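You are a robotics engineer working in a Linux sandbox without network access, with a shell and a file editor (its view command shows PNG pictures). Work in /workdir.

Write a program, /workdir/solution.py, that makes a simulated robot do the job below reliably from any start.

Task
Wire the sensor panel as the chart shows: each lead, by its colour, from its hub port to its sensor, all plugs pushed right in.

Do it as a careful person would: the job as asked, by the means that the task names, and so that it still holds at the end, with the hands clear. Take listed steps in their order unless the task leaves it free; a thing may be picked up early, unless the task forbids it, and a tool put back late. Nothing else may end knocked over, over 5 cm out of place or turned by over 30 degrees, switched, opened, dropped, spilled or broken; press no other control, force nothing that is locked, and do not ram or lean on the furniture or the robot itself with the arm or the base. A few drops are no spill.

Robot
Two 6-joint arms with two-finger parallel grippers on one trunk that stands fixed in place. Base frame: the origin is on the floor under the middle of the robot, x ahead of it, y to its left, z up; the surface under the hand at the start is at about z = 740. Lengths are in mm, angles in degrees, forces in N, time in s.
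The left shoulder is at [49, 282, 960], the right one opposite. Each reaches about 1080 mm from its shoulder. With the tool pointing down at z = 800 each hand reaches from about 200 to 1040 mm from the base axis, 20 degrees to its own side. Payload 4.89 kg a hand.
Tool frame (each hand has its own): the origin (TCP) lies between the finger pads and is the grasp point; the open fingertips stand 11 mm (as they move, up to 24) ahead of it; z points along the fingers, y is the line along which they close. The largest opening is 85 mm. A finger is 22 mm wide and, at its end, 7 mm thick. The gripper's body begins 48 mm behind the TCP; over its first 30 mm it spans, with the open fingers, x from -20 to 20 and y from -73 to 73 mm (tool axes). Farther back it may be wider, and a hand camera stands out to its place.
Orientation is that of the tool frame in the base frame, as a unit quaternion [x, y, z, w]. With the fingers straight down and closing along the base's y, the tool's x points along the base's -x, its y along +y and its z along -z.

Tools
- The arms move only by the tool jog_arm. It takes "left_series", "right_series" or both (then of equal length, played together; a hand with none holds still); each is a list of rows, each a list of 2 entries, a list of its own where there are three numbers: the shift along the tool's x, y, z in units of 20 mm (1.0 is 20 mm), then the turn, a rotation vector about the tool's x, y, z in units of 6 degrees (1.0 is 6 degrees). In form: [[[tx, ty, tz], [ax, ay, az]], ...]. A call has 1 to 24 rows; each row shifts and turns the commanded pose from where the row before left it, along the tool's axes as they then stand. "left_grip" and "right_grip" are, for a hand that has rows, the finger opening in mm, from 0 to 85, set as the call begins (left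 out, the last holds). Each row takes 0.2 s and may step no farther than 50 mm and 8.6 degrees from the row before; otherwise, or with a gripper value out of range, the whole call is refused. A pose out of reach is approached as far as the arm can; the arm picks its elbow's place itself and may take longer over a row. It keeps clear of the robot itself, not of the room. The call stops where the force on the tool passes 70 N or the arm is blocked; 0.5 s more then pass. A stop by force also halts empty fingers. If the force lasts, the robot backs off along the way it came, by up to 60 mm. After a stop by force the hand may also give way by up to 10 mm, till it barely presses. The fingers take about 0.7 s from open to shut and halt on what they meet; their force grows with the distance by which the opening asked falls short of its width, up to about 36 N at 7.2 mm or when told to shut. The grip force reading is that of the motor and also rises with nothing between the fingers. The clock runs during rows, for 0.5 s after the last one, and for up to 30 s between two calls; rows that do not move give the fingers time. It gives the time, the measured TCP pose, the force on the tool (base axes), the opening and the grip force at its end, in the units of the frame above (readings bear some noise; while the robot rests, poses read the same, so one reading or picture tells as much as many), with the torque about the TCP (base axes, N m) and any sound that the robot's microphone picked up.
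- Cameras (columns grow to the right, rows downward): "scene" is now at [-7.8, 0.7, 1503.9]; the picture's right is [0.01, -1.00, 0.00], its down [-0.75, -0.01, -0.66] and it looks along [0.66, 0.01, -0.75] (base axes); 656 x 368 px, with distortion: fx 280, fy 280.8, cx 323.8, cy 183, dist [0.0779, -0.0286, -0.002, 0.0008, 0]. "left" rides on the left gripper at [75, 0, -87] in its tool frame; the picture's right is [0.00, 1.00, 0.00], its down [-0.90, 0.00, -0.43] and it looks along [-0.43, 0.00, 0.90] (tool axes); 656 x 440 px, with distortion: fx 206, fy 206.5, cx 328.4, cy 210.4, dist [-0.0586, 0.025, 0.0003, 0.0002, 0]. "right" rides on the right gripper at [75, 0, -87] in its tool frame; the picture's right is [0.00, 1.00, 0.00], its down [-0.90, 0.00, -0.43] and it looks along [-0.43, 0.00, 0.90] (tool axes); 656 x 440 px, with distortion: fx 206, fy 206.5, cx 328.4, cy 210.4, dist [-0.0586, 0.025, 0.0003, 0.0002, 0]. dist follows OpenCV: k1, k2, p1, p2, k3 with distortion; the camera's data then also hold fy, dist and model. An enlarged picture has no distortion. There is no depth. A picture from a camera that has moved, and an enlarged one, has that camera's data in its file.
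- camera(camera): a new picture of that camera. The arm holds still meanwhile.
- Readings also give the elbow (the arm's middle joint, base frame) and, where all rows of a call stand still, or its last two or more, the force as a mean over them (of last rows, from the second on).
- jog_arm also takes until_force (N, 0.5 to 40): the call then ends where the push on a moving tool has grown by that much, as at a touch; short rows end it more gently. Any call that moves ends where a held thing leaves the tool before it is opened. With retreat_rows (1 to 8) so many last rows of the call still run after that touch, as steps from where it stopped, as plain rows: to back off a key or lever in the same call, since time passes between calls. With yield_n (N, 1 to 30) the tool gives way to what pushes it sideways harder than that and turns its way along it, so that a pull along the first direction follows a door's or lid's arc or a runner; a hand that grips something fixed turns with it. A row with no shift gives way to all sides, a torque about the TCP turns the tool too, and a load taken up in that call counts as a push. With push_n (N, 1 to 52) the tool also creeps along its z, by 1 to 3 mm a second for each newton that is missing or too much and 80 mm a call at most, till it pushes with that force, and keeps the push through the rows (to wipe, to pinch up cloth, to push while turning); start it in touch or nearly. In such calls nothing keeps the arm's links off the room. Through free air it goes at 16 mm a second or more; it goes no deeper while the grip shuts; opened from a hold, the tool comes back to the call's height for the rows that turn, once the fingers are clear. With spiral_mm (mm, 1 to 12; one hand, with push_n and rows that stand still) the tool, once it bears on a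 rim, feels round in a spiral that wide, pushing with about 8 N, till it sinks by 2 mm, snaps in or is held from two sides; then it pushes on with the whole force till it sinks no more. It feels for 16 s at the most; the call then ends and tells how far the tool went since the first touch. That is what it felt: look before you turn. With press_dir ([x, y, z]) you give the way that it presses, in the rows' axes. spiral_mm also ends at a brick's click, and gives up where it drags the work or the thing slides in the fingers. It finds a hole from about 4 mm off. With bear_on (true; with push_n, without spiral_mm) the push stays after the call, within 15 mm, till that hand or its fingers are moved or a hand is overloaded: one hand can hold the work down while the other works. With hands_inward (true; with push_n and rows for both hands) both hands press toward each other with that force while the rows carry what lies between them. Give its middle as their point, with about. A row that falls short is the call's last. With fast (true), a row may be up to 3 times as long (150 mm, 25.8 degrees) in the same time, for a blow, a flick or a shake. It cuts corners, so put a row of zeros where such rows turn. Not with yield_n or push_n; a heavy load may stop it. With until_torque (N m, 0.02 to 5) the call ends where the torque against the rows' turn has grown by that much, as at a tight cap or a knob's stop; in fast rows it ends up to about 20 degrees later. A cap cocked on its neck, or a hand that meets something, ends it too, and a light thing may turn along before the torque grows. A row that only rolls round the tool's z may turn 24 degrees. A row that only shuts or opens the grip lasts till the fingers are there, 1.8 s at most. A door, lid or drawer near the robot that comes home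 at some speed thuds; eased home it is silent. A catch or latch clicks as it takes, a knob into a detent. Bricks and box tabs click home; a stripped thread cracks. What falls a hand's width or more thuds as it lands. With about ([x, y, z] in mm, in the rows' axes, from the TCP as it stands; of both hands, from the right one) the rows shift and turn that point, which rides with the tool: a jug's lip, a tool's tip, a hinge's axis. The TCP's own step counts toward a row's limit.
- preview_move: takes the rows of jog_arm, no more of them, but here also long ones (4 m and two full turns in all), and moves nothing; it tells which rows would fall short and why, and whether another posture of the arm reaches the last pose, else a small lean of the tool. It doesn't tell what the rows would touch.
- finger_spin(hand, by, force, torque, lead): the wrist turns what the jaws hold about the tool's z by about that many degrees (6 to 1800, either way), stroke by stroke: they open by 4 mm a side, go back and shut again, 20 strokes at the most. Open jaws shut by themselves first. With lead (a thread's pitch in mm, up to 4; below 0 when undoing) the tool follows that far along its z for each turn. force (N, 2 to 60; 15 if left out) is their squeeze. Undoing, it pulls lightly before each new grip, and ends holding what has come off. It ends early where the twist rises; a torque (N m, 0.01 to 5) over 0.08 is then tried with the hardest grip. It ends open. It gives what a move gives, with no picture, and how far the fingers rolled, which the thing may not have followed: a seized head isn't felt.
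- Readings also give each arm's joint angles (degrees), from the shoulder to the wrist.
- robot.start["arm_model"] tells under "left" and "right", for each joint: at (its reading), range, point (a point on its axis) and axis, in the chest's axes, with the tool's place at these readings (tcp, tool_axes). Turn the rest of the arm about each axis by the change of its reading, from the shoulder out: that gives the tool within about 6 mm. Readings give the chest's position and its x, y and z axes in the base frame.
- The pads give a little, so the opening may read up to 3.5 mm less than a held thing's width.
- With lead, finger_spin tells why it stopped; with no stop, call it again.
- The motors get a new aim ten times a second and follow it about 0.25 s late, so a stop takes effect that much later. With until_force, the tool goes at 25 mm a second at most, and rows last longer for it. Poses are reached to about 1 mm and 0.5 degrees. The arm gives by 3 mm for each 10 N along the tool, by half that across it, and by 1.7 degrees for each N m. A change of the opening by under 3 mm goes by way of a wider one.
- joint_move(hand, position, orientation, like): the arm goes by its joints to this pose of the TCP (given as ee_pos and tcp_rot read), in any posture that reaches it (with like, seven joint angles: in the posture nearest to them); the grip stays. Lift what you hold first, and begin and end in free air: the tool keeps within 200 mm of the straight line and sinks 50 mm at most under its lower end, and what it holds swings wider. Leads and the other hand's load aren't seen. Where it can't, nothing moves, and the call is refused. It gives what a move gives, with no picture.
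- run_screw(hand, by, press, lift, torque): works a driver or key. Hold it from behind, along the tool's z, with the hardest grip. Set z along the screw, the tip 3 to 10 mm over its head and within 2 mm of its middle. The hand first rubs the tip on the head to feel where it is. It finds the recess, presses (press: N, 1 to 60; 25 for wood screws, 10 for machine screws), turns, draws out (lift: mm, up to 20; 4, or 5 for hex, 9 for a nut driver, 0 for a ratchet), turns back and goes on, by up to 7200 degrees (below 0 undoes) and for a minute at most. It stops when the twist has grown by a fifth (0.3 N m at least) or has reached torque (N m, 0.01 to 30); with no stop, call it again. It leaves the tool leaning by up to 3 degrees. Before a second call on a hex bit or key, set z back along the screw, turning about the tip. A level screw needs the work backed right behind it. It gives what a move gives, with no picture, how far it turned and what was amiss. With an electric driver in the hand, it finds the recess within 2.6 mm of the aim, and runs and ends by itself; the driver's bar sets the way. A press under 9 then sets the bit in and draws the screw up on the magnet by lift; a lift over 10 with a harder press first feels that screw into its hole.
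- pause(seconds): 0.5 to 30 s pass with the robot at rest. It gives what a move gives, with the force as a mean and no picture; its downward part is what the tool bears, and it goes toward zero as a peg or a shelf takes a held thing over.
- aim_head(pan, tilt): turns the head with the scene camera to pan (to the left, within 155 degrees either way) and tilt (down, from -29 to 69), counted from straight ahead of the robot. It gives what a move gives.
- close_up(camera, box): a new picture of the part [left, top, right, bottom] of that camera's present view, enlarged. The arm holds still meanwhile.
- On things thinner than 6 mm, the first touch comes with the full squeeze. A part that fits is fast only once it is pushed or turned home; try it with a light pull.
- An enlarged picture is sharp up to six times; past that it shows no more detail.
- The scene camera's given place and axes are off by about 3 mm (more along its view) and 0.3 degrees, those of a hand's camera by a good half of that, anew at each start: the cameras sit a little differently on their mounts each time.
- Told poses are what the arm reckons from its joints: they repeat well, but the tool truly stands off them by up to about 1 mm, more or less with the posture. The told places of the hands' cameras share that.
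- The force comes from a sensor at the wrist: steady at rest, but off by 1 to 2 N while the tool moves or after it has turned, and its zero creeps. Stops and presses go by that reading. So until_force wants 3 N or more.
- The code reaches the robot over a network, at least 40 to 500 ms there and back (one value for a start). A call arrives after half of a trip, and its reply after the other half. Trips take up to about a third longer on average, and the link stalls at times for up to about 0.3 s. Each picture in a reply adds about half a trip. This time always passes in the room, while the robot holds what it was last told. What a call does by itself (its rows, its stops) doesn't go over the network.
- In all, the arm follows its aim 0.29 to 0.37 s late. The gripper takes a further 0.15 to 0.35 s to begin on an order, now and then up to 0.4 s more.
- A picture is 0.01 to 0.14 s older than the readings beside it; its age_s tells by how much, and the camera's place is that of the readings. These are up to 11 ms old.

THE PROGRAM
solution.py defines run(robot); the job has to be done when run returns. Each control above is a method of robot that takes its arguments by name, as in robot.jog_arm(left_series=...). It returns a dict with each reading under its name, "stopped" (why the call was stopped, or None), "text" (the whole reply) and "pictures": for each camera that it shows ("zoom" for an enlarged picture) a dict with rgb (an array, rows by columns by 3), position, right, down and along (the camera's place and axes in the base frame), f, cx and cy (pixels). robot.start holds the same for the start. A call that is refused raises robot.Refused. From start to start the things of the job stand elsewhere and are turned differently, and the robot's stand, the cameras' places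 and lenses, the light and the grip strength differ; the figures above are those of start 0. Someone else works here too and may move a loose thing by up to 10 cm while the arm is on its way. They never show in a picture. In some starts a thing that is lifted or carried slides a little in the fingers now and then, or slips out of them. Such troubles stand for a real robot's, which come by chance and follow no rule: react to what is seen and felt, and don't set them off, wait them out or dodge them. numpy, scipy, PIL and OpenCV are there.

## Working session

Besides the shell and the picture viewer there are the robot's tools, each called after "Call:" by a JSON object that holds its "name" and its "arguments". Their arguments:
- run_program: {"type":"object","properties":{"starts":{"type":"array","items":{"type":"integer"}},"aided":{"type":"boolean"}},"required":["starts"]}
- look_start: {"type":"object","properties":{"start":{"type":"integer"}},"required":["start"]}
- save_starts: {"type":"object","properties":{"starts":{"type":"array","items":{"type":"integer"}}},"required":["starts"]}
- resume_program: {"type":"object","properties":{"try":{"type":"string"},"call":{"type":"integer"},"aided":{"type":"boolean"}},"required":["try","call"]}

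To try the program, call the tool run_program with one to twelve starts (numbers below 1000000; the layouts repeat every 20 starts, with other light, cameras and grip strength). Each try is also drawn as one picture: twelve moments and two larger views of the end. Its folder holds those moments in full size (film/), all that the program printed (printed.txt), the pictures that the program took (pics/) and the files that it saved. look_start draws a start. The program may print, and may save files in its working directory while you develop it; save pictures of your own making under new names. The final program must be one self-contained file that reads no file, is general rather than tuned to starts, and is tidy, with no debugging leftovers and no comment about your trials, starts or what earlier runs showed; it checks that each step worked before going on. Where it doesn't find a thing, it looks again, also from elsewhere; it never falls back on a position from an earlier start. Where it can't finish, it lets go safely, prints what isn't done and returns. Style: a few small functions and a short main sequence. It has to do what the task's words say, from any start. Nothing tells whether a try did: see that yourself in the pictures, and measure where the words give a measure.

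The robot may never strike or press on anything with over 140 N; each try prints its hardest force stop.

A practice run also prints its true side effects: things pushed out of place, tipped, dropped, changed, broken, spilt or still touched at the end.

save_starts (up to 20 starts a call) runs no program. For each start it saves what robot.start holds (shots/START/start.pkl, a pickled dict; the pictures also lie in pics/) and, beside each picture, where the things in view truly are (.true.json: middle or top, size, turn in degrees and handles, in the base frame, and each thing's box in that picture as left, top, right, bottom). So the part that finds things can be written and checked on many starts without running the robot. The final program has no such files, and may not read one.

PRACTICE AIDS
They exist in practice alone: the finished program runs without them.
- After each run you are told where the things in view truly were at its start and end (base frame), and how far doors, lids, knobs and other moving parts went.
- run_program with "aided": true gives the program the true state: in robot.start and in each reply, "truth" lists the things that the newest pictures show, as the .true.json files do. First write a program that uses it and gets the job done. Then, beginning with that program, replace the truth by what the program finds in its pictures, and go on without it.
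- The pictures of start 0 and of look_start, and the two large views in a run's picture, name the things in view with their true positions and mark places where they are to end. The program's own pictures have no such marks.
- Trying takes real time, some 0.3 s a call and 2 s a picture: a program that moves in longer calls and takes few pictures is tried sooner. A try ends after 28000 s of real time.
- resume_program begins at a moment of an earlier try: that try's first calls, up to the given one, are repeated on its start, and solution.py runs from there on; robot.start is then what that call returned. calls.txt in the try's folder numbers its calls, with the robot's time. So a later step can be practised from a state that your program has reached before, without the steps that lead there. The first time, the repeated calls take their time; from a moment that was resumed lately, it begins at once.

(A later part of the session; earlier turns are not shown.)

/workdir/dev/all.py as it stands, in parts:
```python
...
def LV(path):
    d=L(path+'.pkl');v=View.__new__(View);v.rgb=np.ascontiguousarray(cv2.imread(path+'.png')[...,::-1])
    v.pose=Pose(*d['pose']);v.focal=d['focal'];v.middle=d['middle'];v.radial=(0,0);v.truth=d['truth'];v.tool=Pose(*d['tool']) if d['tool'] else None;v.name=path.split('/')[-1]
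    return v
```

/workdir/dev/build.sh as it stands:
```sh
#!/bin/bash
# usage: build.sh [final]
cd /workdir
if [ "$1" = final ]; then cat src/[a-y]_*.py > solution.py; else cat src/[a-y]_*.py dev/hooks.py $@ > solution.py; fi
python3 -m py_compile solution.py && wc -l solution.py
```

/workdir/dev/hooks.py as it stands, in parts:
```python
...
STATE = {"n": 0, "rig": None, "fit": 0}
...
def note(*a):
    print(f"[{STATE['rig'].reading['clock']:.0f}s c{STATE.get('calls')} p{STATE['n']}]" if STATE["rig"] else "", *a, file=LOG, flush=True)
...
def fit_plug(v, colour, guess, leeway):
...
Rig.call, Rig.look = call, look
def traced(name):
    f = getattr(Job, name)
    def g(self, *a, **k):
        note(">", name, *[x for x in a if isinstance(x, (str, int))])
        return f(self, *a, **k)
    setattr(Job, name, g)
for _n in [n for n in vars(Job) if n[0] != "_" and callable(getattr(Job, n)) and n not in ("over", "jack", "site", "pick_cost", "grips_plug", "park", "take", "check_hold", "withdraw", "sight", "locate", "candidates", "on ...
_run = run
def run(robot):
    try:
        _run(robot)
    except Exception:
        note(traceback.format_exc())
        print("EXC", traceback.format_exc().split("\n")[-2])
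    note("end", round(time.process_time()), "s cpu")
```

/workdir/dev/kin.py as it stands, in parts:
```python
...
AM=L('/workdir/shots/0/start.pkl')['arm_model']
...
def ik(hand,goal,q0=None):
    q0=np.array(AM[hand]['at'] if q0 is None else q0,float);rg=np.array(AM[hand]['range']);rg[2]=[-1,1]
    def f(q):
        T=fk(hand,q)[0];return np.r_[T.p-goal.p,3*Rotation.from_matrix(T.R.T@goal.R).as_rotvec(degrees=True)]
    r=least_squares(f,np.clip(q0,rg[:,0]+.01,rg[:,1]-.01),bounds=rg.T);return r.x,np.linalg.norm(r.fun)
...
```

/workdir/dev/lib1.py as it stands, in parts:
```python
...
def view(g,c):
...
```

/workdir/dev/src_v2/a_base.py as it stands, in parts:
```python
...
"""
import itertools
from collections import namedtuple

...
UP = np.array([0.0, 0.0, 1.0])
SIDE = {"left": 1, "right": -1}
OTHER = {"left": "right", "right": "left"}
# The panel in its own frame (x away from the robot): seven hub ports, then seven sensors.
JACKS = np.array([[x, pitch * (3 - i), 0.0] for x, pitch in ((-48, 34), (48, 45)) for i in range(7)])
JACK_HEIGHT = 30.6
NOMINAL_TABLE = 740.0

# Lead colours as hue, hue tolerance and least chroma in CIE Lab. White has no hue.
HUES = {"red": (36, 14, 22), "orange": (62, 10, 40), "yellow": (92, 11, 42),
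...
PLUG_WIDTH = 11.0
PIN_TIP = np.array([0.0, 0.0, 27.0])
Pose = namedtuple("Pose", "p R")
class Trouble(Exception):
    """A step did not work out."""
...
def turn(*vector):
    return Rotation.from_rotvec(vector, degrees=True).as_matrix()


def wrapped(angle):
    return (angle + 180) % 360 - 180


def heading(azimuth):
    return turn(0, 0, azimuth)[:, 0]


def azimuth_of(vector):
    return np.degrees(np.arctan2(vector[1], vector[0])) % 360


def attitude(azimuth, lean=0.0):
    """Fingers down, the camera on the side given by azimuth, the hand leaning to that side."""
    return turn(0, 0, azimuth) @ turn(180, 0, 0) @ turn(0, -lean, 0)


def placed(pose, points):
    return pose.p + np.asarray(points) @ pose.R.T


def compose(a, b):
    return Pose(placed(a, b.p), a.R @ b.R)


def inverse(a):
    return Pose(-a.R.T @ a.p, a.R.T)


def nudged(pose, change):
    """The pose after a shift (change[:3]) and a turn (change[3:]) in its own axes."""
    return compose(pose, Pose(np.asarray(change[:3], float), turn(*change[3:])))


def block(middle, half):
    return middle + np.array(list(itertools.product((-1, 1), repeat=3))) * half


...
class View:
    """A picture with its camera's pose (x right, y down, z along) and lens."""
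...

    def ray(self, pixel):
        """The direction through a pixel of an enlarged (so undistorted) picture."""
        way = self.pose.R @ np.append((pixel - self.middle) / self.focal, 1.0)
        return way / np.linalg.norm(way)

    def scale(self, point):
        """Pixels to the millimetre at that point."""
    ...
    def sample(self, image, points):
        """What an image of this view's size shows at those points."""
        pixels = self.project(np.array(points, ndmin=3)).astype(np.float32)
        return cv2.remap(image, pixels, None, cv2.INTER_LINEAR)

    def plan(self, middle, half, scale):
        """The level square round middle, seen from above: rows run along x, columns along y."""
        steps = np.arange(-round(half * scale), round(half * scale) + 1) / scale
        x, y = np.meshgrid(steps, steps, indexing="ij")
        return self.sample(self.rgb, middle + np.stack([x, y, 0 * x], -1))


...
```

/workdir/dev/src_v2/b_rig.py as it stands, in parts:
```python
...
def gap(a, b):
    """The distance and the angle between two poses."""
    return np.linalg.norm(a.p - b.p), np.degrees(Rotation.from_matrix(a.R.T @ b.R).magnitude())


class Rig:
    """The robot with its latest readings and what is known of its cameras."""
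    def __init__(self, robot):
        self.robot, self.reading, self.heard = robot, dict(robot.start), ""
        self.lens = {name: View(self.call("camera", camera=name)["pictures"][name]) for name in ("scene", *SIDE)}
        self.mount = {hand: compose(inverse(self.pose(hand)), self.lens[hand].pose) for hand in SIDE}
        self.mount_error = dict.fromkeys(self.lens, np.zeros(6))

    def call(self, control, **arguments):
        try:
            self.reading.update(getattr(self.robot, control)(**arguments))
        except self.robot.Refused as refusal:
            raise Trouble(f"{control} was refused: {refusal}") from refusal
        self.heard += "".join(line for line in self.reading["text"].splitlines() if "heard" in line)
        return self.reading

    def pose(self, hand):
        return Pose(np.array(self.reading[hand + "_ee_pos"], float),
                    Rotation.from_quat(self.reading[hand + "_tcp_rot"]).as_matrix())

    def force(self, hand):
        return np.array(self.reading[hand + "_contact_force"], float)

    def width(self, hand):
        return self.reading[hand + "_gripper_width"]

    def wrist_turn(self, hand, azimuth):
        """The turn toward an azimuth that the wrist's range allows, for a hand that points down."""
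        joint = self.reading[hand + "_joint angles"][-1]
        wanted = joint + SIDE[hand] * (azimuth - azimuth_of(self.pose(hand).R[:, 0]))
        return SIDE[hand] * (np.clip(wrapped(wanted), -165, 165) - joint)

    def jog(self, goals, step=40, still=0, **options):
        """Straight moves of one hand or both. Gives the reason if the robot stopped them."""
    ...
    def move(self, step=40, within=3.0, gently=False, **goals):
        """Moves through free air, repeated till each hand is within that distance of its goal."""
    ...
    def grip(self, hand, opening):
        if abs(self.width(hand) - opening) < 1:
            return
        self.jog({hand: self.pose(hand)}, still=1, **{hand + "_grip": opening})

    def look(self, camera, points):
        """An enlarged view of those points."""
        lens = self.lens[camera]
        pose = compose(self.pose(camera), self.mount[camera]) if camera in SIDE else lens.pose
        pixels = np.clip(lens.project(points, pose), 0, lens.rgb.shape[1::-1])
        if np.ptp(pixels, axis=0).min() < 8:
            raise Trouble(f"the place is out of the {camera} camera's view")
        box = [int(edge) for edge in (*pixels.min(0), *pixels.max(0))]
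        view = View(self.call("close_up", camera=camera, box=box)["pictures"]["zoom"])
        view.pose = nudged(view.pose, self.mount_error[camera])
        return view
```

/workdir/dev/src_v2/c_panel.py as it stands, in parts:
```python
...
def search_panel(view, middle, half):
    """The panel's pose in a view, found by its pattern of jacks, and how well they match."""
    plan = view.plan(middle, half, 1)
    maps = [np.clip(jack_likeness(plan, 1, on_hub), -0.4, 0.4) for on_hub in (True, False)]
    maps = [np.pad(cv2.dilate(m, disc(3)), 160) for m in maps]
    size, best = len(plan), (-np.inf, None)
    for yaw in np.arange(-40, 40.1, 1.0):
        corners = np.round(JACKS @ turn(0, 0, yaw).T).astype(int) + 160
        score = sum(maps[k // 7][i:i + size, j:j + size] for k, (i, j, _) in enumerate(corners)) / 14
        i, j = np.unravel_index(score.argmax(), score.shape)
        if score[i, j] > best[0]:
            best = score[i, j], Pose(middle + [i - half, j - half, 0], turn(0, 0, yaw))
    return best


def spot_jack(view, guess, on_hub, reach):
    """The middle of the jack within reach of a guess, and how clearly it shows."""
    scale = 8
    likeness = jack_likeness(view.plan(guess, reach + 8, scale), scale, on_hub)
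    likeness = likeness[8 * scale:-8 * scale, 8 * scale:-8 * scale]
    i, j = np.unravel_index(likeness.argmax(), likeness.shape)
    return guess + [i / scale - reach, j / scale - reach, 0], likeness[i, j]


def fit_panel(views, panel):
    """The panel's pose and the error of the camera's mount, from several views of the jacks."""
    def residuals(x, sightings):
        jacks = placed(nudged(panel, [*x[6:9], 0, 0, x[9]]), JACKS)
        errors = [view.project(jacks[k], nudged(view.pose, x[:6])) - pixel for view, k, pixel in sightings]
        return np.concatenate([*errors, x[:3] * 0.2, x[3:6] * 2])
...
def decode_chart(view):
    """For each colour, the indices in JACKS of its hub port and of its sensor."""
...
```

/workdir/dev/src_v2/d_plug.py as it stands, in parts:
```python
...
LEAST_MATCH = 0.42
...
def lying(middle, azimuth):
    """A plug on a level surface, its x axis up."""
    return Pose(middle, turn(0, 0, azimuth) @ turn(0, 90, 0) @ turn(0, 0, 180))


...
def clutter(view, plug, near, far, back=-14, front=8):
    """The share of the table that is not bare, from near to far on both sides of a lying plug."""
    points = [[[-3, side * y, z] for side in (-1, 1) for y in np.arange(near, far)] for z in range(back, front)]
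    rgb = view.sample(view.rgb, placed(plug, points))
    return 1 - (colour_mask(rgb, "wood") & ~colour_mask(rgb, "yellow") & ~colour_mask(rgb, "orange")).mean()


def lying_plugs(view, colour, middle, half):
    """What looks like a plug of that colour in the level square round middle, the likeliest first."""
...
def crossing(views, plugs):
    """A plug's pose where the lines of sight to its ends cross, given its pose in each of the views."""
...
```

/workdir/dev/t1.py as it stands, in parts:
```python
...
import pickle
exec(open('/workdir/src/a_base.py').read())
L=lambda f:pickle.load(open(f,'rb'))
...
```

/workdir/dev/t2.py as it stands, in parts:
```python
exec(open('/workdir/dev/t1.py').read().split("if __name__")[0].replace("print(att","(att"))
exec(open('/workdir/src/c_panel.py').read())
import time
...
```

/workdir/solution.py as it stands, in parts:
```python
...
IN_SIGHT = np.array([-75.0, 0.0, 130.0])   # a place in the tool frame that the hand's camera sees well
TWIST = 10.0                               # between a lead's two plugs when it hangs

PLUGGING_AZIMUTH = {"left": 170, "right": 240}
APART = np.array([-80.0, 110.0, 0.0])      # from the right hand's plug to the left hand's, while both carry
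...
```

```bash
cd /workdir
python3 - <<'E'
import re
p='/workdir/src/a_base.py';s=open(p).read()
s=s.replace('''    def plan(self, middle, half, scale):
        """The level square round middle, seen from above: rows run along x, columns along y."""
        steps = np.arange(-round(half * scale), round(half * scale) + 1) / scale
        x, y = np.meshgrid(steps, steps, indexing="ij")
        return self.sample(self.rgb, middle + np.stack([x, y, 0 * x], -1))
''','''    def plan(self, middle, half, scale=1, axes=np.eye(3)):
        """The level square round middle, seen from above: rows run along x, columns along y."""
        steps = np.arange(-round(half * scale), round(half * scale) + 1) / scale
        x, y = np.meshgrid(steps, steps, indexing="ij")
        return self.sample(self.rgb, placed(Pose(middle, axes), np.stack([x, y, 0 * x], -1)))
''')
s=s.replace('''    def ray(self, pixel):
        """The direction through a pixel of an enlarged (so undistorted) picture."""
        way = self.pose.R @ np.append((pixel - self.middle) / self.focal, 1.0)
        return way / np.linalg.norm(way)

''','')
open(p,'w').write(s)

p='/workdir/src/b_rig.py';s=open(p).read()
s=s.replace('''        self.lens = {name: View(self.call("camera", camera=name)["pictures"][name]) for name in ("scene", *SIDE)}
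''','''        self.lens = {name: self.picture(name) for name in ("scene", *SIDE)}
''')
s=s.replace('''    def look(self, camera, points):
''','''    def picture(self, camera):
        return View(self.call("camera", camera=camera)["pictures"][camera])

    def aim_head(self, pan, tilt):
        self.call("aim_head", pan=pan, tilt=tilt)
        self.lens["scene"] = self.picture("scene")

    def look(self, camera, points):
''')
s=s.replace('''    def force(self, hand):
        return np.array(self.reading[hand + "_contact_force"], float)

''','')
open(p,'w').write(s)

p='/workdir/src/c_panel.py';s=open(p).read()
s=s.replace('view.plan(middle, half, 1)','view.plan(middle, half)')
s=s.replace('''    """The panel's pose in a view, found by its pattern of jacks, and how well they match."""''','''    """The panel's pose in a view, found by its pattern of jacks."""''')
s=s.replace('''turn(0, 0, yaw))
    return best
''','''turn(0, 0, yaw))
    return best[1]


def portrait_of(view, panel):
    return view.plan(panel.p, 165, axes=panel.R)[65:-65]


def follow_panel(view, panel, portrait, reach=120):
    """The panel's pose near a former one, found by its portrait, and how well that matches (up to 1)."""
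    fits = []
    for yaw in range(-30, 31):
        turned = nudged(panel, [0, 0, 0, 0, 0, yaw])
        plan = view.plan(turned.p, 165 + reach, axes=turned.R)[65:-65]
        _, match, _, (j, i) = cv2.minMaxLoc(cv2.matchTemplate(plan, portrait, cv2.TM_CCOEFF_NORMED))
        fits.append((nudged(turned, [i - reach, j - reach, 0, 0, 0, 0]), match))
    return max(fits, key=lambda fit: fit[1])
''')
open(p,'w').write(s)
p='/workdir/src/d_plug.py';s=open(p).read()
s=s.replace('view.plan(middle, half, 1)','view.plan(middle, half)')
open(p,'w').write(s)
E
cat > dev/g1.py <<'E'
exec(open('/workdir/dev/all.py').read())
import os,re
for d in sys.argv[1:]:
    d='/workdir/runs/'+d
    v=LV(d+'/v001_scene');mid=np.array([660,20,770.6])
    pan=search_panel(v,mid,330);por=portrait_of(v,pan)
    log=open(d+'/log.txt').read()
    ns=[10]+[int(n) for n in re.findall(r'p(\d+)\] > wire',log)][1:]+[int(n) for n in re.findall(r'p(\d+)\] end',log)]
    print(d.split('/')[-1],pan.p,round(azimuth_of(pan.R[:,0])))
    for k,n in enumerate(ns):
        if not os.path.exists(d+f'/v{n:03d}_scene.png') or k not in (0,1,4,7): continue
        w=LV(d+f'/v{n:03d}_scene');t=time.time()
        now,m=follow_panel(w,pan,por)
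        cl=[spot_jack(w,j,i<7,3)[1] for i,j in enumerate(placed(now,JACKS))]
        print('  ',k,np.array(gap(now,pan)).round(1),round(m,2),' '.join('%.1f'%c for c in cl),'%.1fs'%(time.time()-t))
E
python3 dev/g1.py 020_start10 020_start12 020_start13 020_start18 019_start3 019_start8
```

```text
020_start10 [615.  -62.  770.6] 0
   0 [1. 0.] 0.95 1.6 1.4 1.4 1.5 1.5 1.4 1.4 1.2 1.2 1.2 1.2 1.2 1.2 1.3 2.4s
   1 [1. 0.] 0.93 1.6 0.2 1.4 1.5 1.5 1.4 1.4 0.5 1.2 1.2 1.2 1.2 1.2 1.3 2.4s
   4 [1. 0.] 0.86 0.4 0.2 1.4 0.2 1.5 0.3 1.4 0.5 0.5 0.4 0.5 1.2 1.2 1.3 2.4s
   7 [1. 0.] 0.82 0.4 0.2 0.3 0.2 0.1 0.3 0.3 0.5 0.4 0.4 0.5 0.1 0.5 0.3 2.3s
020_start12 [689.  -22.  770.6] 352
   0 [0. 0.] 0.96 1.9 1.8 1.9 1.8 1.8 1.8 2.0 1.5 1.5 1.5 1.5 1.5 1.6 1.6 2.4s
   1 [0. 0.] 0.94 1.9 0.5 1.9 1.8 1.8 1.8 2.0 0.5 1.4 1.5 1.4 1.5 1.6 1.6 2.4s
   4 [0. 0.] 0.87 0.1 0.5 1.9 0.5 2.0 0.2 2.0 0.5 0.5 0.2 0.5 1.5 1.6 1.6 2.4s
   7 [0. 0.] 0.82 0.1 0.5 0.6 0.5 0.4 0.2 0.6 0.5 0.5 0.2 0.4 0.2 0.5 0.2 2.4s
020_start13 [630.  -64.  770.6] 0
   0 [0. 0.] 0.98 1.9 1.8 1.9 1.9 1.8 1.9 1.9 1.4 1.4 1.4 1.5 1.4 1.5 1.6 2.3s
   1 [0. 0.] 0.96 1.9 0.5 1.9 1.9 1.9 1.9 1.9 0.4 1.4 1.4 1.5 1.4 1.5 1.6 2.4s
   4 [0. 0.] 0.88 0.2 0.5 1.9 0.5 1.9 0.2 1.9 0.4 0.4 0.3 0.4 1.4 1.5 1.5 2.4s
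   7 [0. 0.] 0.83 0.2 0.5 0.6 0.5 0.4 0.3 0.6 0.4 0.3 0.3 0.5 0.1 0.5 0.2 2.4s
020_start18 [722.   48.  770.6] 356
   0 [0. 0.] 0.98 1.6 1.5 1.5 1.5 1.5 1.5 1.5 1.4 1.3 1.3 1.2 1.3 1.3 1.3 2.4s
   1 [0. 0.] 0.96 1.6 0.3 1.6 1.5 1.5 1.5 1.5 0.4 1.2 1.3 1.2 1.3 1.3 1.3 2.4s
   4 [0. 0.] 0.88 0.1 0.3 1.6 0.3 1.6 0.3 1.5 0.4 0.5 0.4 0.4 1.3 1.3 1.3 2.4s
   7 [0. 0.] 0.84 0.2 0.3 0.3 0.3 0.2 0.3 0.4 0.4 0.5 0.6 0.4 0.2 0.5 0.3 2.5s
019_start3 [689.   41.  770.6] 356
   0 [1. 0.] 0.94 1.8 1.7 1.7 1.7 1.7 1.7 1.6 1.3 1.3 1.2 1.2 1.2 1.3 1.3 2.4s
019_start8 [ 694.  -122.   770.6] 3
   0 [1. 0.] 0.95 1.8 1.7 1.7 1.7 1.7 1.8 1.8 1.4 1.4 1.3 1.4 1.4 1.4 1.5 2.4s
   1 [1. 0.] 0.94 1.8 0.3 1.7 1.7 1.7 1.8 1.8 0.5 1.4 1.4 1.4 1.3 1.4 1.5 2.5s
   4 [1. 0.] 0.86 0.3 0.3 1.8 0.2 1.8 0.3 1.8 0.5 0.6 0.5 0.5 1.4 1.4 1.5 2.6s
   7 [1. 0.] 0.82 0.3 0.4 0.4 0.3 0.2 0.3 0.3 0.5 0.6 0.5 0.4 0.2 0.6 0.3 2.4s
```

```bash
cd /workdir && cat > src/e_job.py <<'E'


# ---------------------------------------------------------------- the job

# For plugging in, a plug is held at this angle to the fingers, so that its cable passes by the gripper's body.
LEAN = 42.0
DEEP_GRASP = Pose(np.array([0.0, 0.0, 19.0]), turn(0, LEAN, 0))
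# With these the fingertips just clear the table. The steep one needs less room, but is no good for plugging in.
TABLE_GRASP = Pose(np.array([-5.5, 0.0, 23.7]), turn(0, LEAN, 0))
STEEP_GRASP = Pose(np.array([0.0, 0.0, 19.7]), turn(0, 90, 0))

# Places in the tool frame.
IN_SIGHT = np.array([-75.0, 0.0, 130.0])                                # the hand's camera sees it well
BULK = np.array([[100, 0, -90], [0, 0, -60], [0, 0, -150], [0, 0, -242]])    # camera, knuckles, body, wrist

SHOULDER = {"left": np.array([49, 282, 960]), "right": np.array([49, -282, 960])}
EASY_STRETCH = 820.0                       # from shoulder to wrist
WRIST_ROOM = 440.0                         # how far right of the panel the wall lets the wrist go
PLUGGING_AZIMUTH = {"left": 170, "right": 240}
APART = np.array([-80.0, 110.0, 0.0])      # from the right hand's plug to the left hand's, while both carry
TWIST = 10.0                               # between a lead's two plugs when it hangs


def holding(point, azimuth, lean=LEAN, grasp=DEEP_GRASP):
    """The tool's pose that puts the middle of a held plug at that point."""
    axes = attitude(azimuth, lean)
    return Pose(point - axes @ grasp.p, axes)


def raised(pose, height):
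    return Pose(pose.p + height * UP, pose.R)


def pitch_of(axes):
    """The angle about y from z to the z of these axes."""
    return np.degrees(np.arctan2(axes[0, 2], axes[2, 2]))


def between_fingers(tool, plug):
    """A plug's pose in the tool frame once the fingers have centred it."""
    seen = compose(inverse(tool), plug)
    return Pose(seen.p * [1, 0, 1], turn(0, pitch_of(seen.R), 0))


def plugging_hand(jack):
    return "left" if jack < 7 else "right"


class Job:
    def __init__(self, robot):
        self.rig = Rig(robot)
        self.middle = np.array([660.0, 0.0, NOMINAL_TABLE])     # of the panel, on the table
        self.panel = {}       # its pose as each camera reckons it
        self.portrait = None  # its look from the head
        self.chart = {}
        self.held = {}        # for each hand that holds a plug, the plug's pose in the tool frame
        self.filled = set()   # the jacks that have their plugs
        self.tried = []       # where the wrist has been to pick a plug up

    # ---- looking round

    def park(self, *hands):
        self.rig.move(**{hand: Pose(np.array([480, self.middle[1] + 370 * SIDE[hand], 1100]), attitude(180))
                         for hand in hands})

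    def survey(self):
        """Finds the panel and reads the chart, if need be with the head turned another way."""
        rig = self.rig
        for pan, tilt in ((0, 48), (10, 40), (-10, 56), (0, 34)):
            try:
                self.park(*SIDE)
                rig.aim_head(pan, tilt)
                middle = self.middle + JACK_HEIGHT * UP
                view = rig.look("scene", block(middle, [200, 320, 0]))
                self.panel["scene"] = search_panel(view, middle, 330)
                self.portrait = portrait_of(view, self.panel["scene"])
                for hand in SIDE:
                    self.measure_panel(hand)
                self.chart = decode_chart(rig.look("scene", placed(self.panel["scene"], CHART_SPACE)))
                return
            except Trouble as trouble:
                print(f"Looking round: {trouble}")
        raise Trouble("the panel or its chart is not to be seen")

    def measure_panel(self, hand):
        """A hand looks at the jacks from four sides, which also tells how its camera is mounted."""
        rig, rough, side, views = self.rig, self.panel["scene"], SIDE[hand], []
        rig.mount_error[hand] = np.zeros(6)
        for y, z, azimuth, lean in ((110, 130, -50, 0), (-70, 150, 50, 0), (0, 130, 0, -20), (0, 90, 0, 25)):
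            rig.move(**{hand: Pose(placed(rough, [0, y * side, z]), attitude(180 + azimuth * side, lean))})
            views.append(rig.look(hand, placed(rough, JACKS * 1.15)))
        rig.move(**{hand: Pose(rig.pose(hand).p + 150 * UP, attitude(180))})
        self.panel[hand], rig.mount_error[hand] = fit_panel(views, rough)
        self.middle = self.panel[hand].p - JACK_HEIGHT * UP
        self.park(hand)

    def check_panel(self):
        """Follows the panel if it has been moved, and strikes off the jacks that show their holes again."""
        before = self.panel["scene"]
        now, match = follow_panel(self.rig.look("scene", block(before.p, [200, 280, 0])), before, self.portrait)
        if match > 0.6 and np.greater(gap(now, before), [3, 1.5]).any():
            self.panel = {name: compose(compose(now, inverse(before)), pose) for name, pose in self.panel.items()}
            self.middle = self.panel["left"].p - JACK_HEIGHT * UP
        jacks = placed(self.panel["scene"], JACKS)
        view = self.rig.look("scene", placed(self.panel["scene"], JACKS * 1.25))
        self.filled = {index for index in self.filled if spot_jack(view, jacks[index], index < 7, 4)[1] < 0.9}

    def plugged(self, colour):
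        return [index for index in self.chart[colour] if index in self.filled]

    def beside_panel(self, points):
        """Points in the panel's frame."""
        return placed(inverse(self.panel["left"]), points)

    # ---- finding plugs

    def nearer_hand(self, plug):
        return "left" if self.beside_panel(plug.p)[1] > 0 else "right"

    def reach_cost(self, plug, grasp):
        """How awkward it is to take a lying plug with that grasp."""
        bulk = placed(compose(plug, inverse(grasp)), BULK)
        x, y, _ = self.beside_panel(bulk).T
        over_panel, at_chart = (abs(x) < 110) & (abs(y) < 165), (x > 250) & (abs(y) < 240)
        cramped = (over_panel | at_chart).any() or bulk[-1, 1] < self.middle[1] - WRIST_ROOM
        stretch = np.linalg.norm(bulk[-1] - SHOULDER[self.nearer_hand(plug)])
        tries = sum(np.linalg.norm(bulk[-1] - place) < 30 for place in self.tried)
        return max(stretch - EASY_STRETCH, 0) / 8 + 20 * cramped + 4 * tries + 5 * (grasp is STEEP_GRASP)

    def candidates(self, camera, colour, middle):
        """The ways to pick up a plug of that colour that a camera sees round middle, as (cost, plug, grasp)."""
        found = []
        seen = lying_plugs(self.rig.look(camera, block(middle, [250, 210, 0])), colour, middle, 280)
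        for rough in [plug for plug in seen if (abs(self.beside_panel(plug.p)[:2]) > [115, 175]).any()][:4]:
            view = self.rig.look(camera, block(rough.p, [40, 40, 10]))
            ways = [nudged(rough, [0, 0, 0, flip, 0, 0]) for flip in (0, 180)]
            plug, match = max((fit_plug(view, colour, way, [0.1, 2, 4, 8, 1, 0.1]) for way in ways), key=lambda fit: fit[1])
            # A plug that lies before or behind the panel would catch on it if the lead were lifted by the other one.
            outward = min(abs(self.beside_panel(plug.p)[1]), 200)
            cost = plug.R[0, 2] + 20 * clutter(view, plug, 8, 20) + 0.06 * outward - 15 * match
            if match > LEAST_MATCH:
                found += [(cost + self.reach_cost(plug, grasp), plug, grasp) for grasp in (TABLE_GRASP, STEEP_GRASP)]
        return found

    def find(self, colour):
        """The plug of that colour that is best to pick up, and the grasp. If the head sees none, the hands look."""
        sides = {hand: self.middle + [20, 340 * side, PLUG_WIDTH / 2] for hand, side in SIDE.items()}
        found = [entry for middle in sides.values() for entry in self.candidates("scene", colour, middle)]
        for hand, middle in sides.items():
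            if not found:
                self.rig.move(**{hand: Pose(middle + [-20, -20 * SIDE[hand], 260], attitude(180))})
                found = self.candidates(hand, colour, middle)
                self.park(hand)
        if not found:
            raise Trouble("its plugs are not to be seen")
        return min(found, key=lambda entry: entry[0])[1:]

    def sight(self, hand, colour, guess, leeway, least=LEAST_MATCH):
        """A view of a plug from the hand's camera, and the plug's pose in it."""
        view = self.rig.look(hand, placed(guess, block(0, np.add([8, 12, 30], 2.2 * np.array(leeway[:3])))))
        plug, match = fit_plug(view, colour, guess, leeway)
        if match < least:
            raise Trouble("the plug is not where it was")
        return view, plug

    def locate_hanging(self, hand, colour, point, azimuth):
        """Measures from two directions the pose of the plug that hangs near a point."""
        plug, views, plugs = Pose(point, attitude(azimuth)), [], []
        for lean in (20, 48):
            axes = attitude(azimuth, lean)
            self.rig.move(**{hand: Pose(plug.p - axes @ IN_SIGHT, axes)})
            self.rig.grip(hand, 85)
            view, plug = self.sight(hand, colour, plug, [25, 25, 15, 18, 18, 1])
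            views, plugs = views + [view], plugs + [plug]
        plug = crossing(views, plugs)
        return crossing(views, [fit_plug(view, colour, plug, [3, 3, 3, 3, 6, 1])[0] for view in views])

    # ---- taking hold

    def take(self, hand, colour, plug, axes, grasp, opening):
        """Closes in on a plug from along the x of these axes, looking on the way, and grips it."""
        rig = self.rig
        axes = axes @ turn(0, np.clip(pitch_of(axes.T @ plug.R), -10, 10), 0)
        for distance in (35, 0, 0, 0):
            aim = Pose(plug.p + distance * axes[:, 0], axes)
            rig.move(step=15, within=0.6, gently=not distance, **{hand: compose(aim, inverse(grasp))})
            rig.grip(hand, opening)
            plug = self.sight(hand, colour, plug, [0.5, 3, 2, 3, 0.5, 0.5])[1]
            if np.linalg.norm(plug.p - aim.p) < 2.5:
                break
        self.close_on(hand, between_fingers(rig.pose(hand), plug))

    def close_on(self, hand, hold):
        self.held[hand] = hold
        self.rig.grip(hand, 0)
        if not self.grips_plug(hand):
            raise Trouble("the fingers missed the plug")

    def grips_plug(self, hand):
        return hand in self.held and abs(self.rig.width(hand) - PLUG_WIDTH) < 3

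    def check_hold(self, hand, colour):
        """Measures anew how the plug sits in the fingers."""
        tool = self.rig.pose(hand)
        plug = self.sight(hand, colour, compose(tool, self.held[hand]), [1, 0.5, 3, 1, 3, 1], least=0)[1]
        self.held[hand] = between_fingers(tool, plug)
        if not self.grips_plug(hand):
            raise Trouble("the plug has slipped")

    def pick(self, colour):
        """Lifts the lead off the table by one plug."""
        rig, (plug, grasp) = self.rig, self.find(colour)
        hand = self.nearer_hand(plug)
        self.tried.append(placed(compose(plug, inverse(grasp)), BULK[-1]))
        above = np.array([min(plug.p[0], 800), plug.p[1], self.middle[2] + 220])
        rig.move(**{hand: Pose(above, attitude(180))})
        swing = rig.wrist_turn(hand, azimuth_of(plug.R[:, 2]))
        rig.move(**{hand: Pose(above, attitude(180 + swing / 2))})
        rig.move(**{hand: compose(lying(plug.p + 80 * UP, 180 + swing), inverse(grasp))})
        rig.grip(hand, 85)
        view, plug = self.sight(hand, colour, plug, [2, 10, 10, 10, 6, 1])
        plug = raised(plug, max(self.middle[2] + PLUG_WIDTH / 2 - plug.p[2], 0))
        if clutter(view, plug, 7.5, 19, -9, 2) > 0.02:
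            grasp = nudged(grasp, [-2.6, 0, 0, 0, 0, 0])        # the fingertips stay above a cable beside the plug
        azimuth = 180 + swing + np.clip(wrapped(azimuth_of(plug.R[:, 2]) - 180 - swing), -8, 8)
        self.take(hand, colour, plug, lying(plug.p, azimuth).R, grasp, 22)

        # The cable may run under the panel's edge, so it is drawn aside before it goes up.
        aside = SIDE[hand] * self.panel[hand].R[:, 1] * max(260 - abs(self.beside_panel(plug.p)[1]), 0)
        tool = rig.pose(hand)
        for shift in (35 * UP, aside + 55 * UP):
            rig.move(step=15, **{hand: Pose(tool.p + shift, tool.R)})
        rig.move(step=25, **{hand: holding(plug.p + aside + [-130 * plug.R[0, 2], 0, 290], 180 + swing / 2, -15)})

    def site(self, hand):
        """Where the free plug is to hang from this hand: over the table, on the hand's own side."""
        return self.middle + [-30, 300 * SIDE[hand], 64]

    def dangle(self, hand, azimuth):
        """Holds the lead so that its free plug hangs at the site."""
        drop = 221 + 0.75 * (pitch_of(self.held[hand].R) - LEAN)
        point = self.site(hand) + 63 * heading(azimuth) + drop * UP
        self.rig.move(step=25, **{hand: holding(point, azimuth, -15, self.held[hand])})

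    def take_other_end(self, colour):
        """The empty hand takes the plug that hangs from the other."""
        rig, (holder,) = self.rig, self.held
        taker, side = OTHER[holder], SIDE[holder]
        azimuth = 180 + 45 * side
        self.dangle(holder, azimuth - 90 * side + TWIST)
        self.check_panel()
        # A plug that hangs askew is turned so that the closing fingers will set it straight.
        for angle in (90, 180):
            self.dangle(holder, azimuth - angle * side + TWIST)
            self.check_hold(holder, colour)
            rig.move(**{taker: holding(self.site(holder) + 150 * heading(azimuth) + 190 * UP, azimuth, 30)})
            rig.call("pause", seconds=4)
            plug = self.locate_hanging(taker, colour, self.site(holder), azimuth)
            if abs(pitch_of(attitude(azimuth).T @ plug.R)) < 16:
                break
        self.take(taker, colour, plug, attitude(azimuth), DEEP_GRASP, 36)
        middle = self.middle + [-30, 230 * side, 220]
        rig.move(step=25, left=holding(middle + APART / 2, 145, 30), right=holding(middle - APART / 2, 230, 20))

    # ---- plugging in

    def jack(self, index):
        return placed(self.panel[plugging_hand(index)], JACKS[index])

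    def over(self, hand, point, height):
        """The tool's pose that holds its plug upright, with the tip that far over a point."""
        upright = Pose(point + (PIN_TIP[2] + height) * UP, attitude(PLUGGING_AZIMUTH[hand]))
        return compose(upright, inverse(self.held[hand]))

    def carry(self, sensor):
        """Both hands bring the lead over the sensor."""
        for hand, hold in self.held.items():
            if not 26 < pitch_of(hold.R) < 52:
                del self.held[hand]
                raise Trouble("a plug has to be taken anew")
        for right, left in ((170, 190), (45, 130)):
            self.rig.move(step=25, right=self.over("right", self.jack(sensor), right),
                          left=holding(self.jack(sensor) + APART + left * UP, 150))

    def plug_in(self, colour, index):
        """Pushes a held plug into a jack till it snaps home, and lets go of it."""
        rig, hand, jack = self.rig, plugging_hand(index), self.jack(index)
        rig.move(step=25, **{hand: self.over(hand, jack, 45)})
        for _ in range(2):
            rig.move(step=15, **{hand: self.over(hand, jack, 18)})
            self.check_hold(hand, colour)
            seen, clarity = spot_jack(rig.look(hand, block(jack + 8 * UP, 20)), jack, index < 7, 6)
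            hole = seen if clarity > 0.5 else jack
            rig.move(step=10, within=0.5, **{hand: self.over(hand, hole, 2.5)})
            rig.heard = ""
            rig.jog({hand: rig.pose(hand)}, still=1, push_n=18, spiral_mm=5, press_dir=self.held[hand].R[:, 2].tolist())
            tip = placed(compose(rig.pose(hand), self.held[hand]), PIN_TIP)
            if "snap" in rig.heard and tip[2] < hole[2] - 8:
                self.filled.add(index)
                return self.let_go(hand)
            rig.jog({hand: raised(rig.pose(hand), 25)}, step=10)
        del self.held[hand]
        raise Trouble("the plug does not go in")

    def let_go(self, hand):
        """Opens the fingers, draws them back, and takes the hand out of the way."""
        rig = self.rig
        rig.grip(hand, max(rig.width(hand), 20))
        self.held.pop(hand, None)
        rig.jog({hand: nudged(rig.pose(hand), [0, 0, -60, 0, 0, 0])}, step=15)
        self.rise(hand, 250)
        joint = rig.reading[hand + "_joint angles"][-1]
        if abs(joint) > 120:
            rig.jog({hand: nudged(rig.pose(hand), [0, 0, 0, 0, 0, SIDE[hand] * joint / 2])})
        self.park(hand)

    def rise(self, hand, height):
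        """Straight up to that height over the table, or as far as the arm can."""
        tool = self.rig.pose(hand)
        self.rig.jog({hand: raised(tool, max(self.middle[2] + height - tool.p[2], 0))}, step=30)

    # ---- when something goes wrong

    def unplug(self, index):
        """Takes a lead up again by its one plugged end."""
        rig, hand = self.rig, plugging_hand(index)
        seated = holding(self.jack(index) + 14 * UP, PLUGGING_AZIMUTH[hand])
        rig.move(**{hand: raised(nudged(seated, [0, 0, -60, 0, 0, 0]), 170)})
        rig.grip(hand, 24)
        for back in (60, 0):
            rig.move(step=15, within=1, gently=not back, **{hand: nudged(seated, [0, 0, -back, 0, 0, 0])})
        self.close_on(hand, DEEP_GRASP)
        self.filled.remove(index)
        rig.jog({hand: raised(seated, 30)}, step=5)
        self.lift_clear(hand)

    def lift_clear(self, hand):
        """Raises the lead off the panel by the one plug that is held, and takes it to that hand's side."""
        self.rise(hand, 400)
        self.rig.move(step=25, **{hand: Pose(self.site(hand) + 330 * UP, attitude(180 - 45 * SIDE[hand]))})

    def lay_down(self, hand):
        """Lays the lead back on the table, stretched out."""
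        site = self.site(hand) * [1, 1, 0] + self.middle[2] * UP
        for x, height, lean in ((90, 300, -15), (40, 190, -30), (-70, 70, -48), (-90, 14, -48)):
            self.rig.move(step=20, **{hand: holding(site + [x, 0, height], 180, lean, TABLE_GRASP)})
        self.let_go(hand)

    def recover(self, colour, start_over):
        """Clears away the hands that have lost their plugs. To start over, lets go of the whole lead."""
        self.rig.call("pause", seconds=2)
        for hand in SIDE:
            if not self.grips_plug(hand) or start_over and (len(self.held) == 2 or self.plugged(colour)):
                self.let_go(hand)
        if len(self.held) == 1 and not self.plugged(colour):
            (hand,) = self.held
            self.lift_clear(hand)
            if start_over:
                self.lay_down(hand)

    # ---- one lead

    def advance(self, colour):
        """Takes the next step from wherever the lead is now."""
        port, sensor = self.chart[colour]
        if not self.held:
            self.check_panel()
        plugged = self.plugged(colour)
        if plugged and self.held:
            self.plug_in(colour, port)
        elif plugged:
            self.unplug(plugged[0])
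        elif not self.held:
            self.pick(colour)
        elif len(self.held) == 1:
            self.take_other_end(colour)
        else:
            self.carry(sensor)
            self.plug_in(colour, sensor)

    def wire(self, colour):
        for attempt in range(ATTEMPTS):
            try:
                if attempt:
                    self.recover(colour, start_over=attempt % 4 == 0)
                while len(self.plugged(colour)) < 2:
                    self.advance(colour)
                return
            except Trouble as trouble:
                print(f"The {colour} lead: {trouble}")
        self.recover(colour, start_over=True)

    def unwired(self):
        """The colours whose leads are not in at both ends, by their sensors from left to right."""
        self.check_panel()
        colours = sorted(self.chart, key=lambda colour: self.chart[colour][1])
        return [colour for colour in colours if len(self.plugged(colour)) < 2]


def run(robot):
    job = Job(robot)
    try:
        job.survey()
        for _ in range(2):
            for colour in job.unwired():
                job.wire(colour)
        left = job.unwired()
        print("Not wired: " + ", ".join(left) if left else "All seven leads are plugged in.")
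    except Trouble as trouble:
        print(f"Stopped with {len(job.filled)} of 14 plugs in: {trouble}")
        for hand in SIDE:
            with contextlib.suppress(Trouble):
                job.let_go(hand)
E
python3 - <<'E'
p='/workdir/src/a_base.py';s=open(p).read()
s=s.replace('import itertools\n','import contextlib\nimport itertools\n')
open(p,'w').write(s)
p='/workdir/src/e_job.py';s=open(p).read()
s=s.replace('''TWIST = 10.0                               # between a lead's two plugs when it hangs
''','''TWIST = 10.0                               # between a lead's two plugs when it hangs
ATTEMPTS = 10                              # for each lead
''')
open(p,'w').write(s)
p='/workdir/src/c_panel.py';s=open(p).read()
s=s.replace('''for i in range(7)])


def line_ends''','''for i in range(7)])
CHART_SPACE = block([290, 0, 120], [150, 290, 160])      # it stands in here, in the panel's frame


def line_ends''')
open(p,'w').write(s)
p='/workdir/dev/hooks.py';s=open(p).read()
i=s.index('def traced');j=s.index('_run = run')
s=s[:i]+'''def traced(name):
    f = getattr(Job, name)
    def g(self, *a, **k):
        STATE["job"] = self
        note(">", name, *[x for x in a if isinstance(x, (str, int))], *k.values())
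        return f(self, *a, **k)
    setattr(Job, name, g)
for _n in "survey wire pick take_other_end carry plug_in let_go unplug lift_clear lay_down recover".split(): traced(_n)
def after(owner, name, h):
    f = owner[name] if isinstance(owner, dict) else getattr(owner, name)
    def g(*a, **k):
        r = f(*a, **k)
        h(r, *a, **k)
        return r
    owner.__setitem__(name, g) if isinstance(owner, dict) else setattr(owner, name, g)
after(Job, "candidates", lambda r, job, *a: [note("cand", r[i][1].p, round(azimuth_of(r[i][1].R[:, 2])), "cost %.1f %.1f" % (r[i][0], r[i + 1][0])) for i in range(0, len(r), 2)])
after(Job, "locate_hanging", lambda r, job, hand, colour, point, az: note("located", r.p - point, r.R[:, 2], "pitch", round(pitch_of(attitude(az).T @ r.R))))
after(globals(), "follow_panel", lambda r, v, before, *a: (r[1] < 0.75 or gap(r[0], before)[0] > 3) and note("panel", np.array(gap(r[0], before)), round(r[1], 2)))
after(globals(), "spot_jack", lambda r, v, jack, hub, reach: (reach == 6 or reach == 4 and v.tool is None and r[1] > 0.75) and note("jack", r[0] - jack, round(r[1], 2)))
after(Rig, "grip", lambda r, rig, hand, opening: opening == 0 and note("width", rig.width(hand), rig.reading[hand + "_grip_force"]))
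def tip_note(r, rig, goals, *a, **k):
    if "spiral_mm" in k:
        job, (hand,) = STATE["job"], goals
        tip = placed(compose(rig.pose(hand), job.held[hand]), PIN_TIP)
        note("tip", min((tip - job.jack(i) for i in range(14)), key=np.linalg.norm), np.array(rig.reading[hand + "_contact_force"]), rig.heard)
after(Rig, "jog", tip_note)
_init = Trouble.__init__
def trouble_init(self, *a):
    _init(self, *a); note("TROUBLE", *a)
Trouble.__init__ = trouble_init
'''+s[j:]
open(p,'w').write(s)
E
dev/build.sh; cat > dev/g2.py <<'E'
exec(open('/workdir/dev/kin.py').read())
# reach of table grasps (and of the look pose 80 above) against the wrist's stretch
for grasp,name in ((TABLE_GRASP,'slant'),(STEEP_GRASP,'steep')):
  for az in (180,0,90,270):
    for y in (-150,-400):
        last=None
        for x in range(600,1100,10):
            plug=lying(np.array([x,y,745.]),az);ok=True
            for h in (0,80):
                goal=compose(raised(plug,h),inverse(grasp))
                q0=np.array(AM['right']['at'],float);q0[6]+=-wrapped(az-180)*0.98
                q,r=ik('right',goal,q0);ok&=r<1
            if not ok: break
            last=(x,np.linalg.norm(placed(compose(plug,inverse(grasp)),BULK[-1])-SHOULDER['right']).round())
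        print(name,az,y,last)
E
python3 dev/g2.py
```

```text
961 solution.py
slant 180 -150 (710, np.float64(866.0))
slant 180 -400 (750, np.float64(903.0))
slant 0 -150 None
slant 0 -400 (920, np.float64(688.0))
slant 90 -150 (980, np.float64(934.0))
slant 90 -400 (960, np.float64(963.0))
slant 270 -150 (850, np.float64(865.0))
slant 270 -400 (960, np.float64(915.0))
steep 180 -150 (930, np.float64(892.0))
steep 180 -400 (970, np.float64(930.0))
steep 0 -150 None
steep 0 -400 (920, np.float64(880.0))
steep 90 -150 (930, np.float64(892.0))
steep 90 -400 (970, np.float64(930.0))
steep 270 -150 (930, np.float64(892.0))
steep 270 -400 (970, np.float64(930.0))
```

```bash
cd /workdir && dev/build.sh && grep -c "note(" src/*.py; tail -n 18 src/e_job.py; ls runs | tail -n 2
```

```text
961 solution.py
src/a_base.py:0
src/b_rig.py:0
src/c_panel.py:0
src/d_plug.py:0
src/e_job.py:0
        colours = sorted(self.chart, key=lambda colour: self.chart[colour][1])
        return [colour for colour in colours if len(self.plugged(colour)) < 2]


def run(robot):
    job = Job(robot)
    try:
        job.survey()
        for _ in range(2):
            for colour in job.unwired():
                job.wire(colour)
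        left = job.unwired()
        print("Not wired: " + ", ".join(left) if left else "All seven leads are plugged in.")
    except Trouble as trouble:
        print(f"Stopped with {len(job.filled)} of 14 plugs in: {trouble}")
        for hand in SIDE:
            with contextlib.suppress(Trouble):
                job.let_go(hand)
020_start18
020_start19
```

Call:
{"name": "run_program", "arguments": {"starts": [1,3,16], "aided": true}}

```text
start 1: the program ran to its end; ended at 832 s after 536 calls; force stops 0; side effects: none; picture: runs/021_start1/film.png
truly, at the start (base frame, mm): blue sensor lead middle [738.0, 273.0, 742.0]; blue sensor plug middle [599.0, 266.0, 745.0], turned 93.0 degrees; blue sensor plug middle [878.0, 280.0, 745.0], turned -87.0 degrees; yellow sensor lead middle [832.0, -201.0, 743.0]; yellow sensor plug middle [692.0, -195.0, 746.0], turned 88.0 degrees; yellow sensor plug middle [971.0, -207.0, 745.0], turned -92.0 degrees; white sensor lead middle [751.0, 243.0, 742.0]; white sensor plug middle [611.0, 238.0, 745.0], turned 92.0 degrees; white sensor plug middle [890.0, 248.0, 745.0], turned -88.0 degrees; red sensor lead middle [757.0, -310.0, 742.0]; red sensor plug middle [619.0, -286.0, 745.0], turned 80.0 degrees; red sensor plug middle [894.0, -333.0, 745.0], turned -100.0 degrees; purple sensor lead middle [827.0, 365.0, 742.0]; purple sensor plug middle [694.0, 325.0, 745.0], turned 107.0 degrees; purple sensor plug middle [961.0, 405.0, 745.0], turned -73.0 degrees; green sensor lead middle [727.0, -198.0, 743.0]
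truly, at the end (base frame, mm): blue sensor lead middle [762.0, 108.0, 854.0]; blue sensor plug middle [703.0, 141.0, 781.0], turned 80.0 degrees; blue sensor plug middle [794.0, 76.0, 782.0], turned -119.0 degrees; yellow sensor lead middle [756.0, 153.0, 829.0]; yellow sensor plug middle [700.0, 107.0, 782.0], turned 12.0 degrees; yellow sensor plug middle [802.0, 166.0, 781.0], turned 152.0 degrees; white sensor lead middle [756.0, 29.0, 851.0]; white sensor plug middle [698.0, 73.0, 781.0], turned 80.0 degrees; white sensor plug middle [786.0, -14.0, 782.0], turned -122.0 degrees; red sensor lead middle [751.0, 90.0, 828.0]; red sensor plug middle [798.0, 121.0, 781.0], turned 151.0 degrees; red sensor plug middle [695.0, 40.0, 782.0], turned -10.0 degrees; purple sensor lead middle [745.0, -52.0, 851.0]; purple sensor plug middle [779.0, -103.0, 782.0], turned -127.0 degrees; purple sensor plug middle [692.0, 6.0, 782.0], turned 80.0 degrees; green sensor lead middle [739.0, -26.0, 831.0]
The green lead: a plug has to be taken anew
All seven leads are plugged in.

start 3: the program ran to its end; ended at 887 s after 545 calls; force stops 0; side effects: none; picture: runs/021_start3/film.png
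truly, at the start (base frame, mm): blue sensor lead middle [734.0, 292.0, 746.0]; blue sensor plug middle [599.0, 257.0, 745.0], turned 105.0 degrees; blue sensor plug middle [869.0, 327.0, 745.0], turned -75.0 degrees; yellow sensor lead middle [652.0, -123.0, 742.0]; yellow sensor plug middle [518.0, -83.0, 745.0], turned 73.0 degrees; yellow sensor plug middle [785.0, -163.0, 745.0], turned -107.0 degrees; white sensor lead middle [659.0, 248.0, 742.0]; white sensor plug middle [519.0, 248.0, 745.0], turned 90.0 degrees; white sensor plug middle [798.0, 248.0, 745.0], turned -90.0 degrees; red sensor lead middle [741.0, -290.0, 742.0]; red sensor plug middle [603.0, -270.0, 745.0], turned 82.0 degrees; red sensor plug middle [879.0, -309.0, 745.0], turned -98.0 degrees; purple sensor lead middle [629.0, 304.0, 742.0]; purple sensor plug middle [489.0, 303.0, 745.0], turned 90.0 degrees; purple sensor plug middle [768.0, 305.0, 745.0], turned -90.0 degrees; green sensor lead middle [630.0, -221.0, 742.0]
truly, at the end (base frame, mm): blue sensor lead middle [715.0, 110.0, 854.0]; blue sensor plug middle [654.0, 145.0, 783.0], turned 82.0 degrees; blue sensor plug middle [745.0, 82.0, 782.0], turned -123.0 degrees; yellow sensor lead middle [699.0, 106.0, 822.0]; yellow sensor plug middle [752.0, 171.0, 782.0], turned -96.0 degrees; yellow sensor plug middle [651.0, 111.0, 782.0], turned 2.0 degrees; white sensor lead middle [707.0, 34.0, 852.0]; white sensor plug middle [649.0, 77.0, 782.0], turned 80.0 degrees; white sensor plug middle [739.0, -8.0, 782.0], turned -122.0 degrees; red sensor lead middle [700.0, 93.0, 826.0]; red sensor plug middle [749.0, 126.0, 782.0], turned 151.0 degrees; red sensor plug middle [646.0, 43.0, 782.0], turned -9.0 degrees; purple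 sensor lead middle [677.0, -51.0, 844.0]; purple sensor plug middle [644.0, 10.0, 782.0], turned -10.0 degrees; purple sensor plug middle [733.0, -98.0, 782.0], turned -119.0 degrees; green sensor lead middle [700.0, 21.0, 828.0]
The yellow lead: a plug has to be taken anew
The purple lead: stopped in row 11 (left hand): the held thing left the tool; the commanded pose is now the measured one
All seven leads are plugged in.

start 16: the program ran to its end; ended at 945 s after 524 calls; force stops 0; side effects: none; picture: runs/021_start16/film.png
truly, at the start (base frame, mm): blue sensor lead middle [666.0, 242.0, 742.0]; blue sensor plug middle [527.0, 240.0, 745.0], turned 91.0 degrees; blue sensor plug middle [806.0, 244.0, 745.0], turned -89.0 degrees; yellow sensor lead middle [574.0, -187.0, 742.0]; yellow sensor plug middle [439.0, -150.0, 745.0], turned 75.0 degrees; yellow sensor plug middle [708.0, -223.0, 745.0], turned -105.0 degrees; white sensor lead middle [591.0, 176.0, 742.0]; white sensor plug middle [451.0, 169.0, 745.0], turned 93.0 degrees; white sensor plug middle [730.0, 183.0, 745.0], turned -87.0 degrees; red sensor lead middle [696.0, -316.0, 742.0]; red sensor plug middle [557.0, -305.0, 745.0], turned 87.0 degrees; red sensor plug middle [836.0, -319.0, 745.0], turned -93.0 degrees; purple sensor lead middle [719.0, 281.0, 742.0]; purple sensor plug middle [580.0, 285.0, 745.0], turned 89.0 degrees; purple sensor plug middle [858.0, 278.0, 745.0], turned -91.0 degrees; green sensor lead middle [631.0, -293.0, 742.0]
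truly, at the end (base frame, mm): blue sensor lead middle [669.0, 46.0, 853.0]; blue sensor plug middle [608.0, 76.0, 782.0], turned 80.0 degrees; blue sensor plug middle [703.0, 18.0, 782.0], turned -120.0 degrees; yellow sensor lead middle [657.0, 49.0, 829.0]; yellow sensor plug middle [704.0, 108.0, 782.0], turned -76.0 degrees; yellow sensor plug middle [607.0, 42.0, 782.0], turned -7.0 degrees; white sensor lead middle [668.0, -33.0, 852.0]; white sensor plug middle [607.0, 8.0, 782.0], turned 80.0 degrees; white sensor plug middle [702.0, -72.0, 782.0], turned -122.0 degrees; red sensor lead middle [658.0, 18.0, 829.0]; red sensor plug middle [607.0, -26.0, 782.0], turned 12.0 degrees; red sensor plug middle [704.0, 63.0, 782.0], turned 151.0 degrees; purple sensor lead middle [664.0, -113.0, 851.0]; purple sensor plug middle [606.0, -60.0, 783.0], turned 80.0 degrees; purple sensor plug middle [702.0, -162.0, 781.0], turned -119.0 degrees; green sensor lead middle [661.0, -46.0, 827.0]
The yellow lead: a plug has to be taken anew
All seven leads are plugged in.
```

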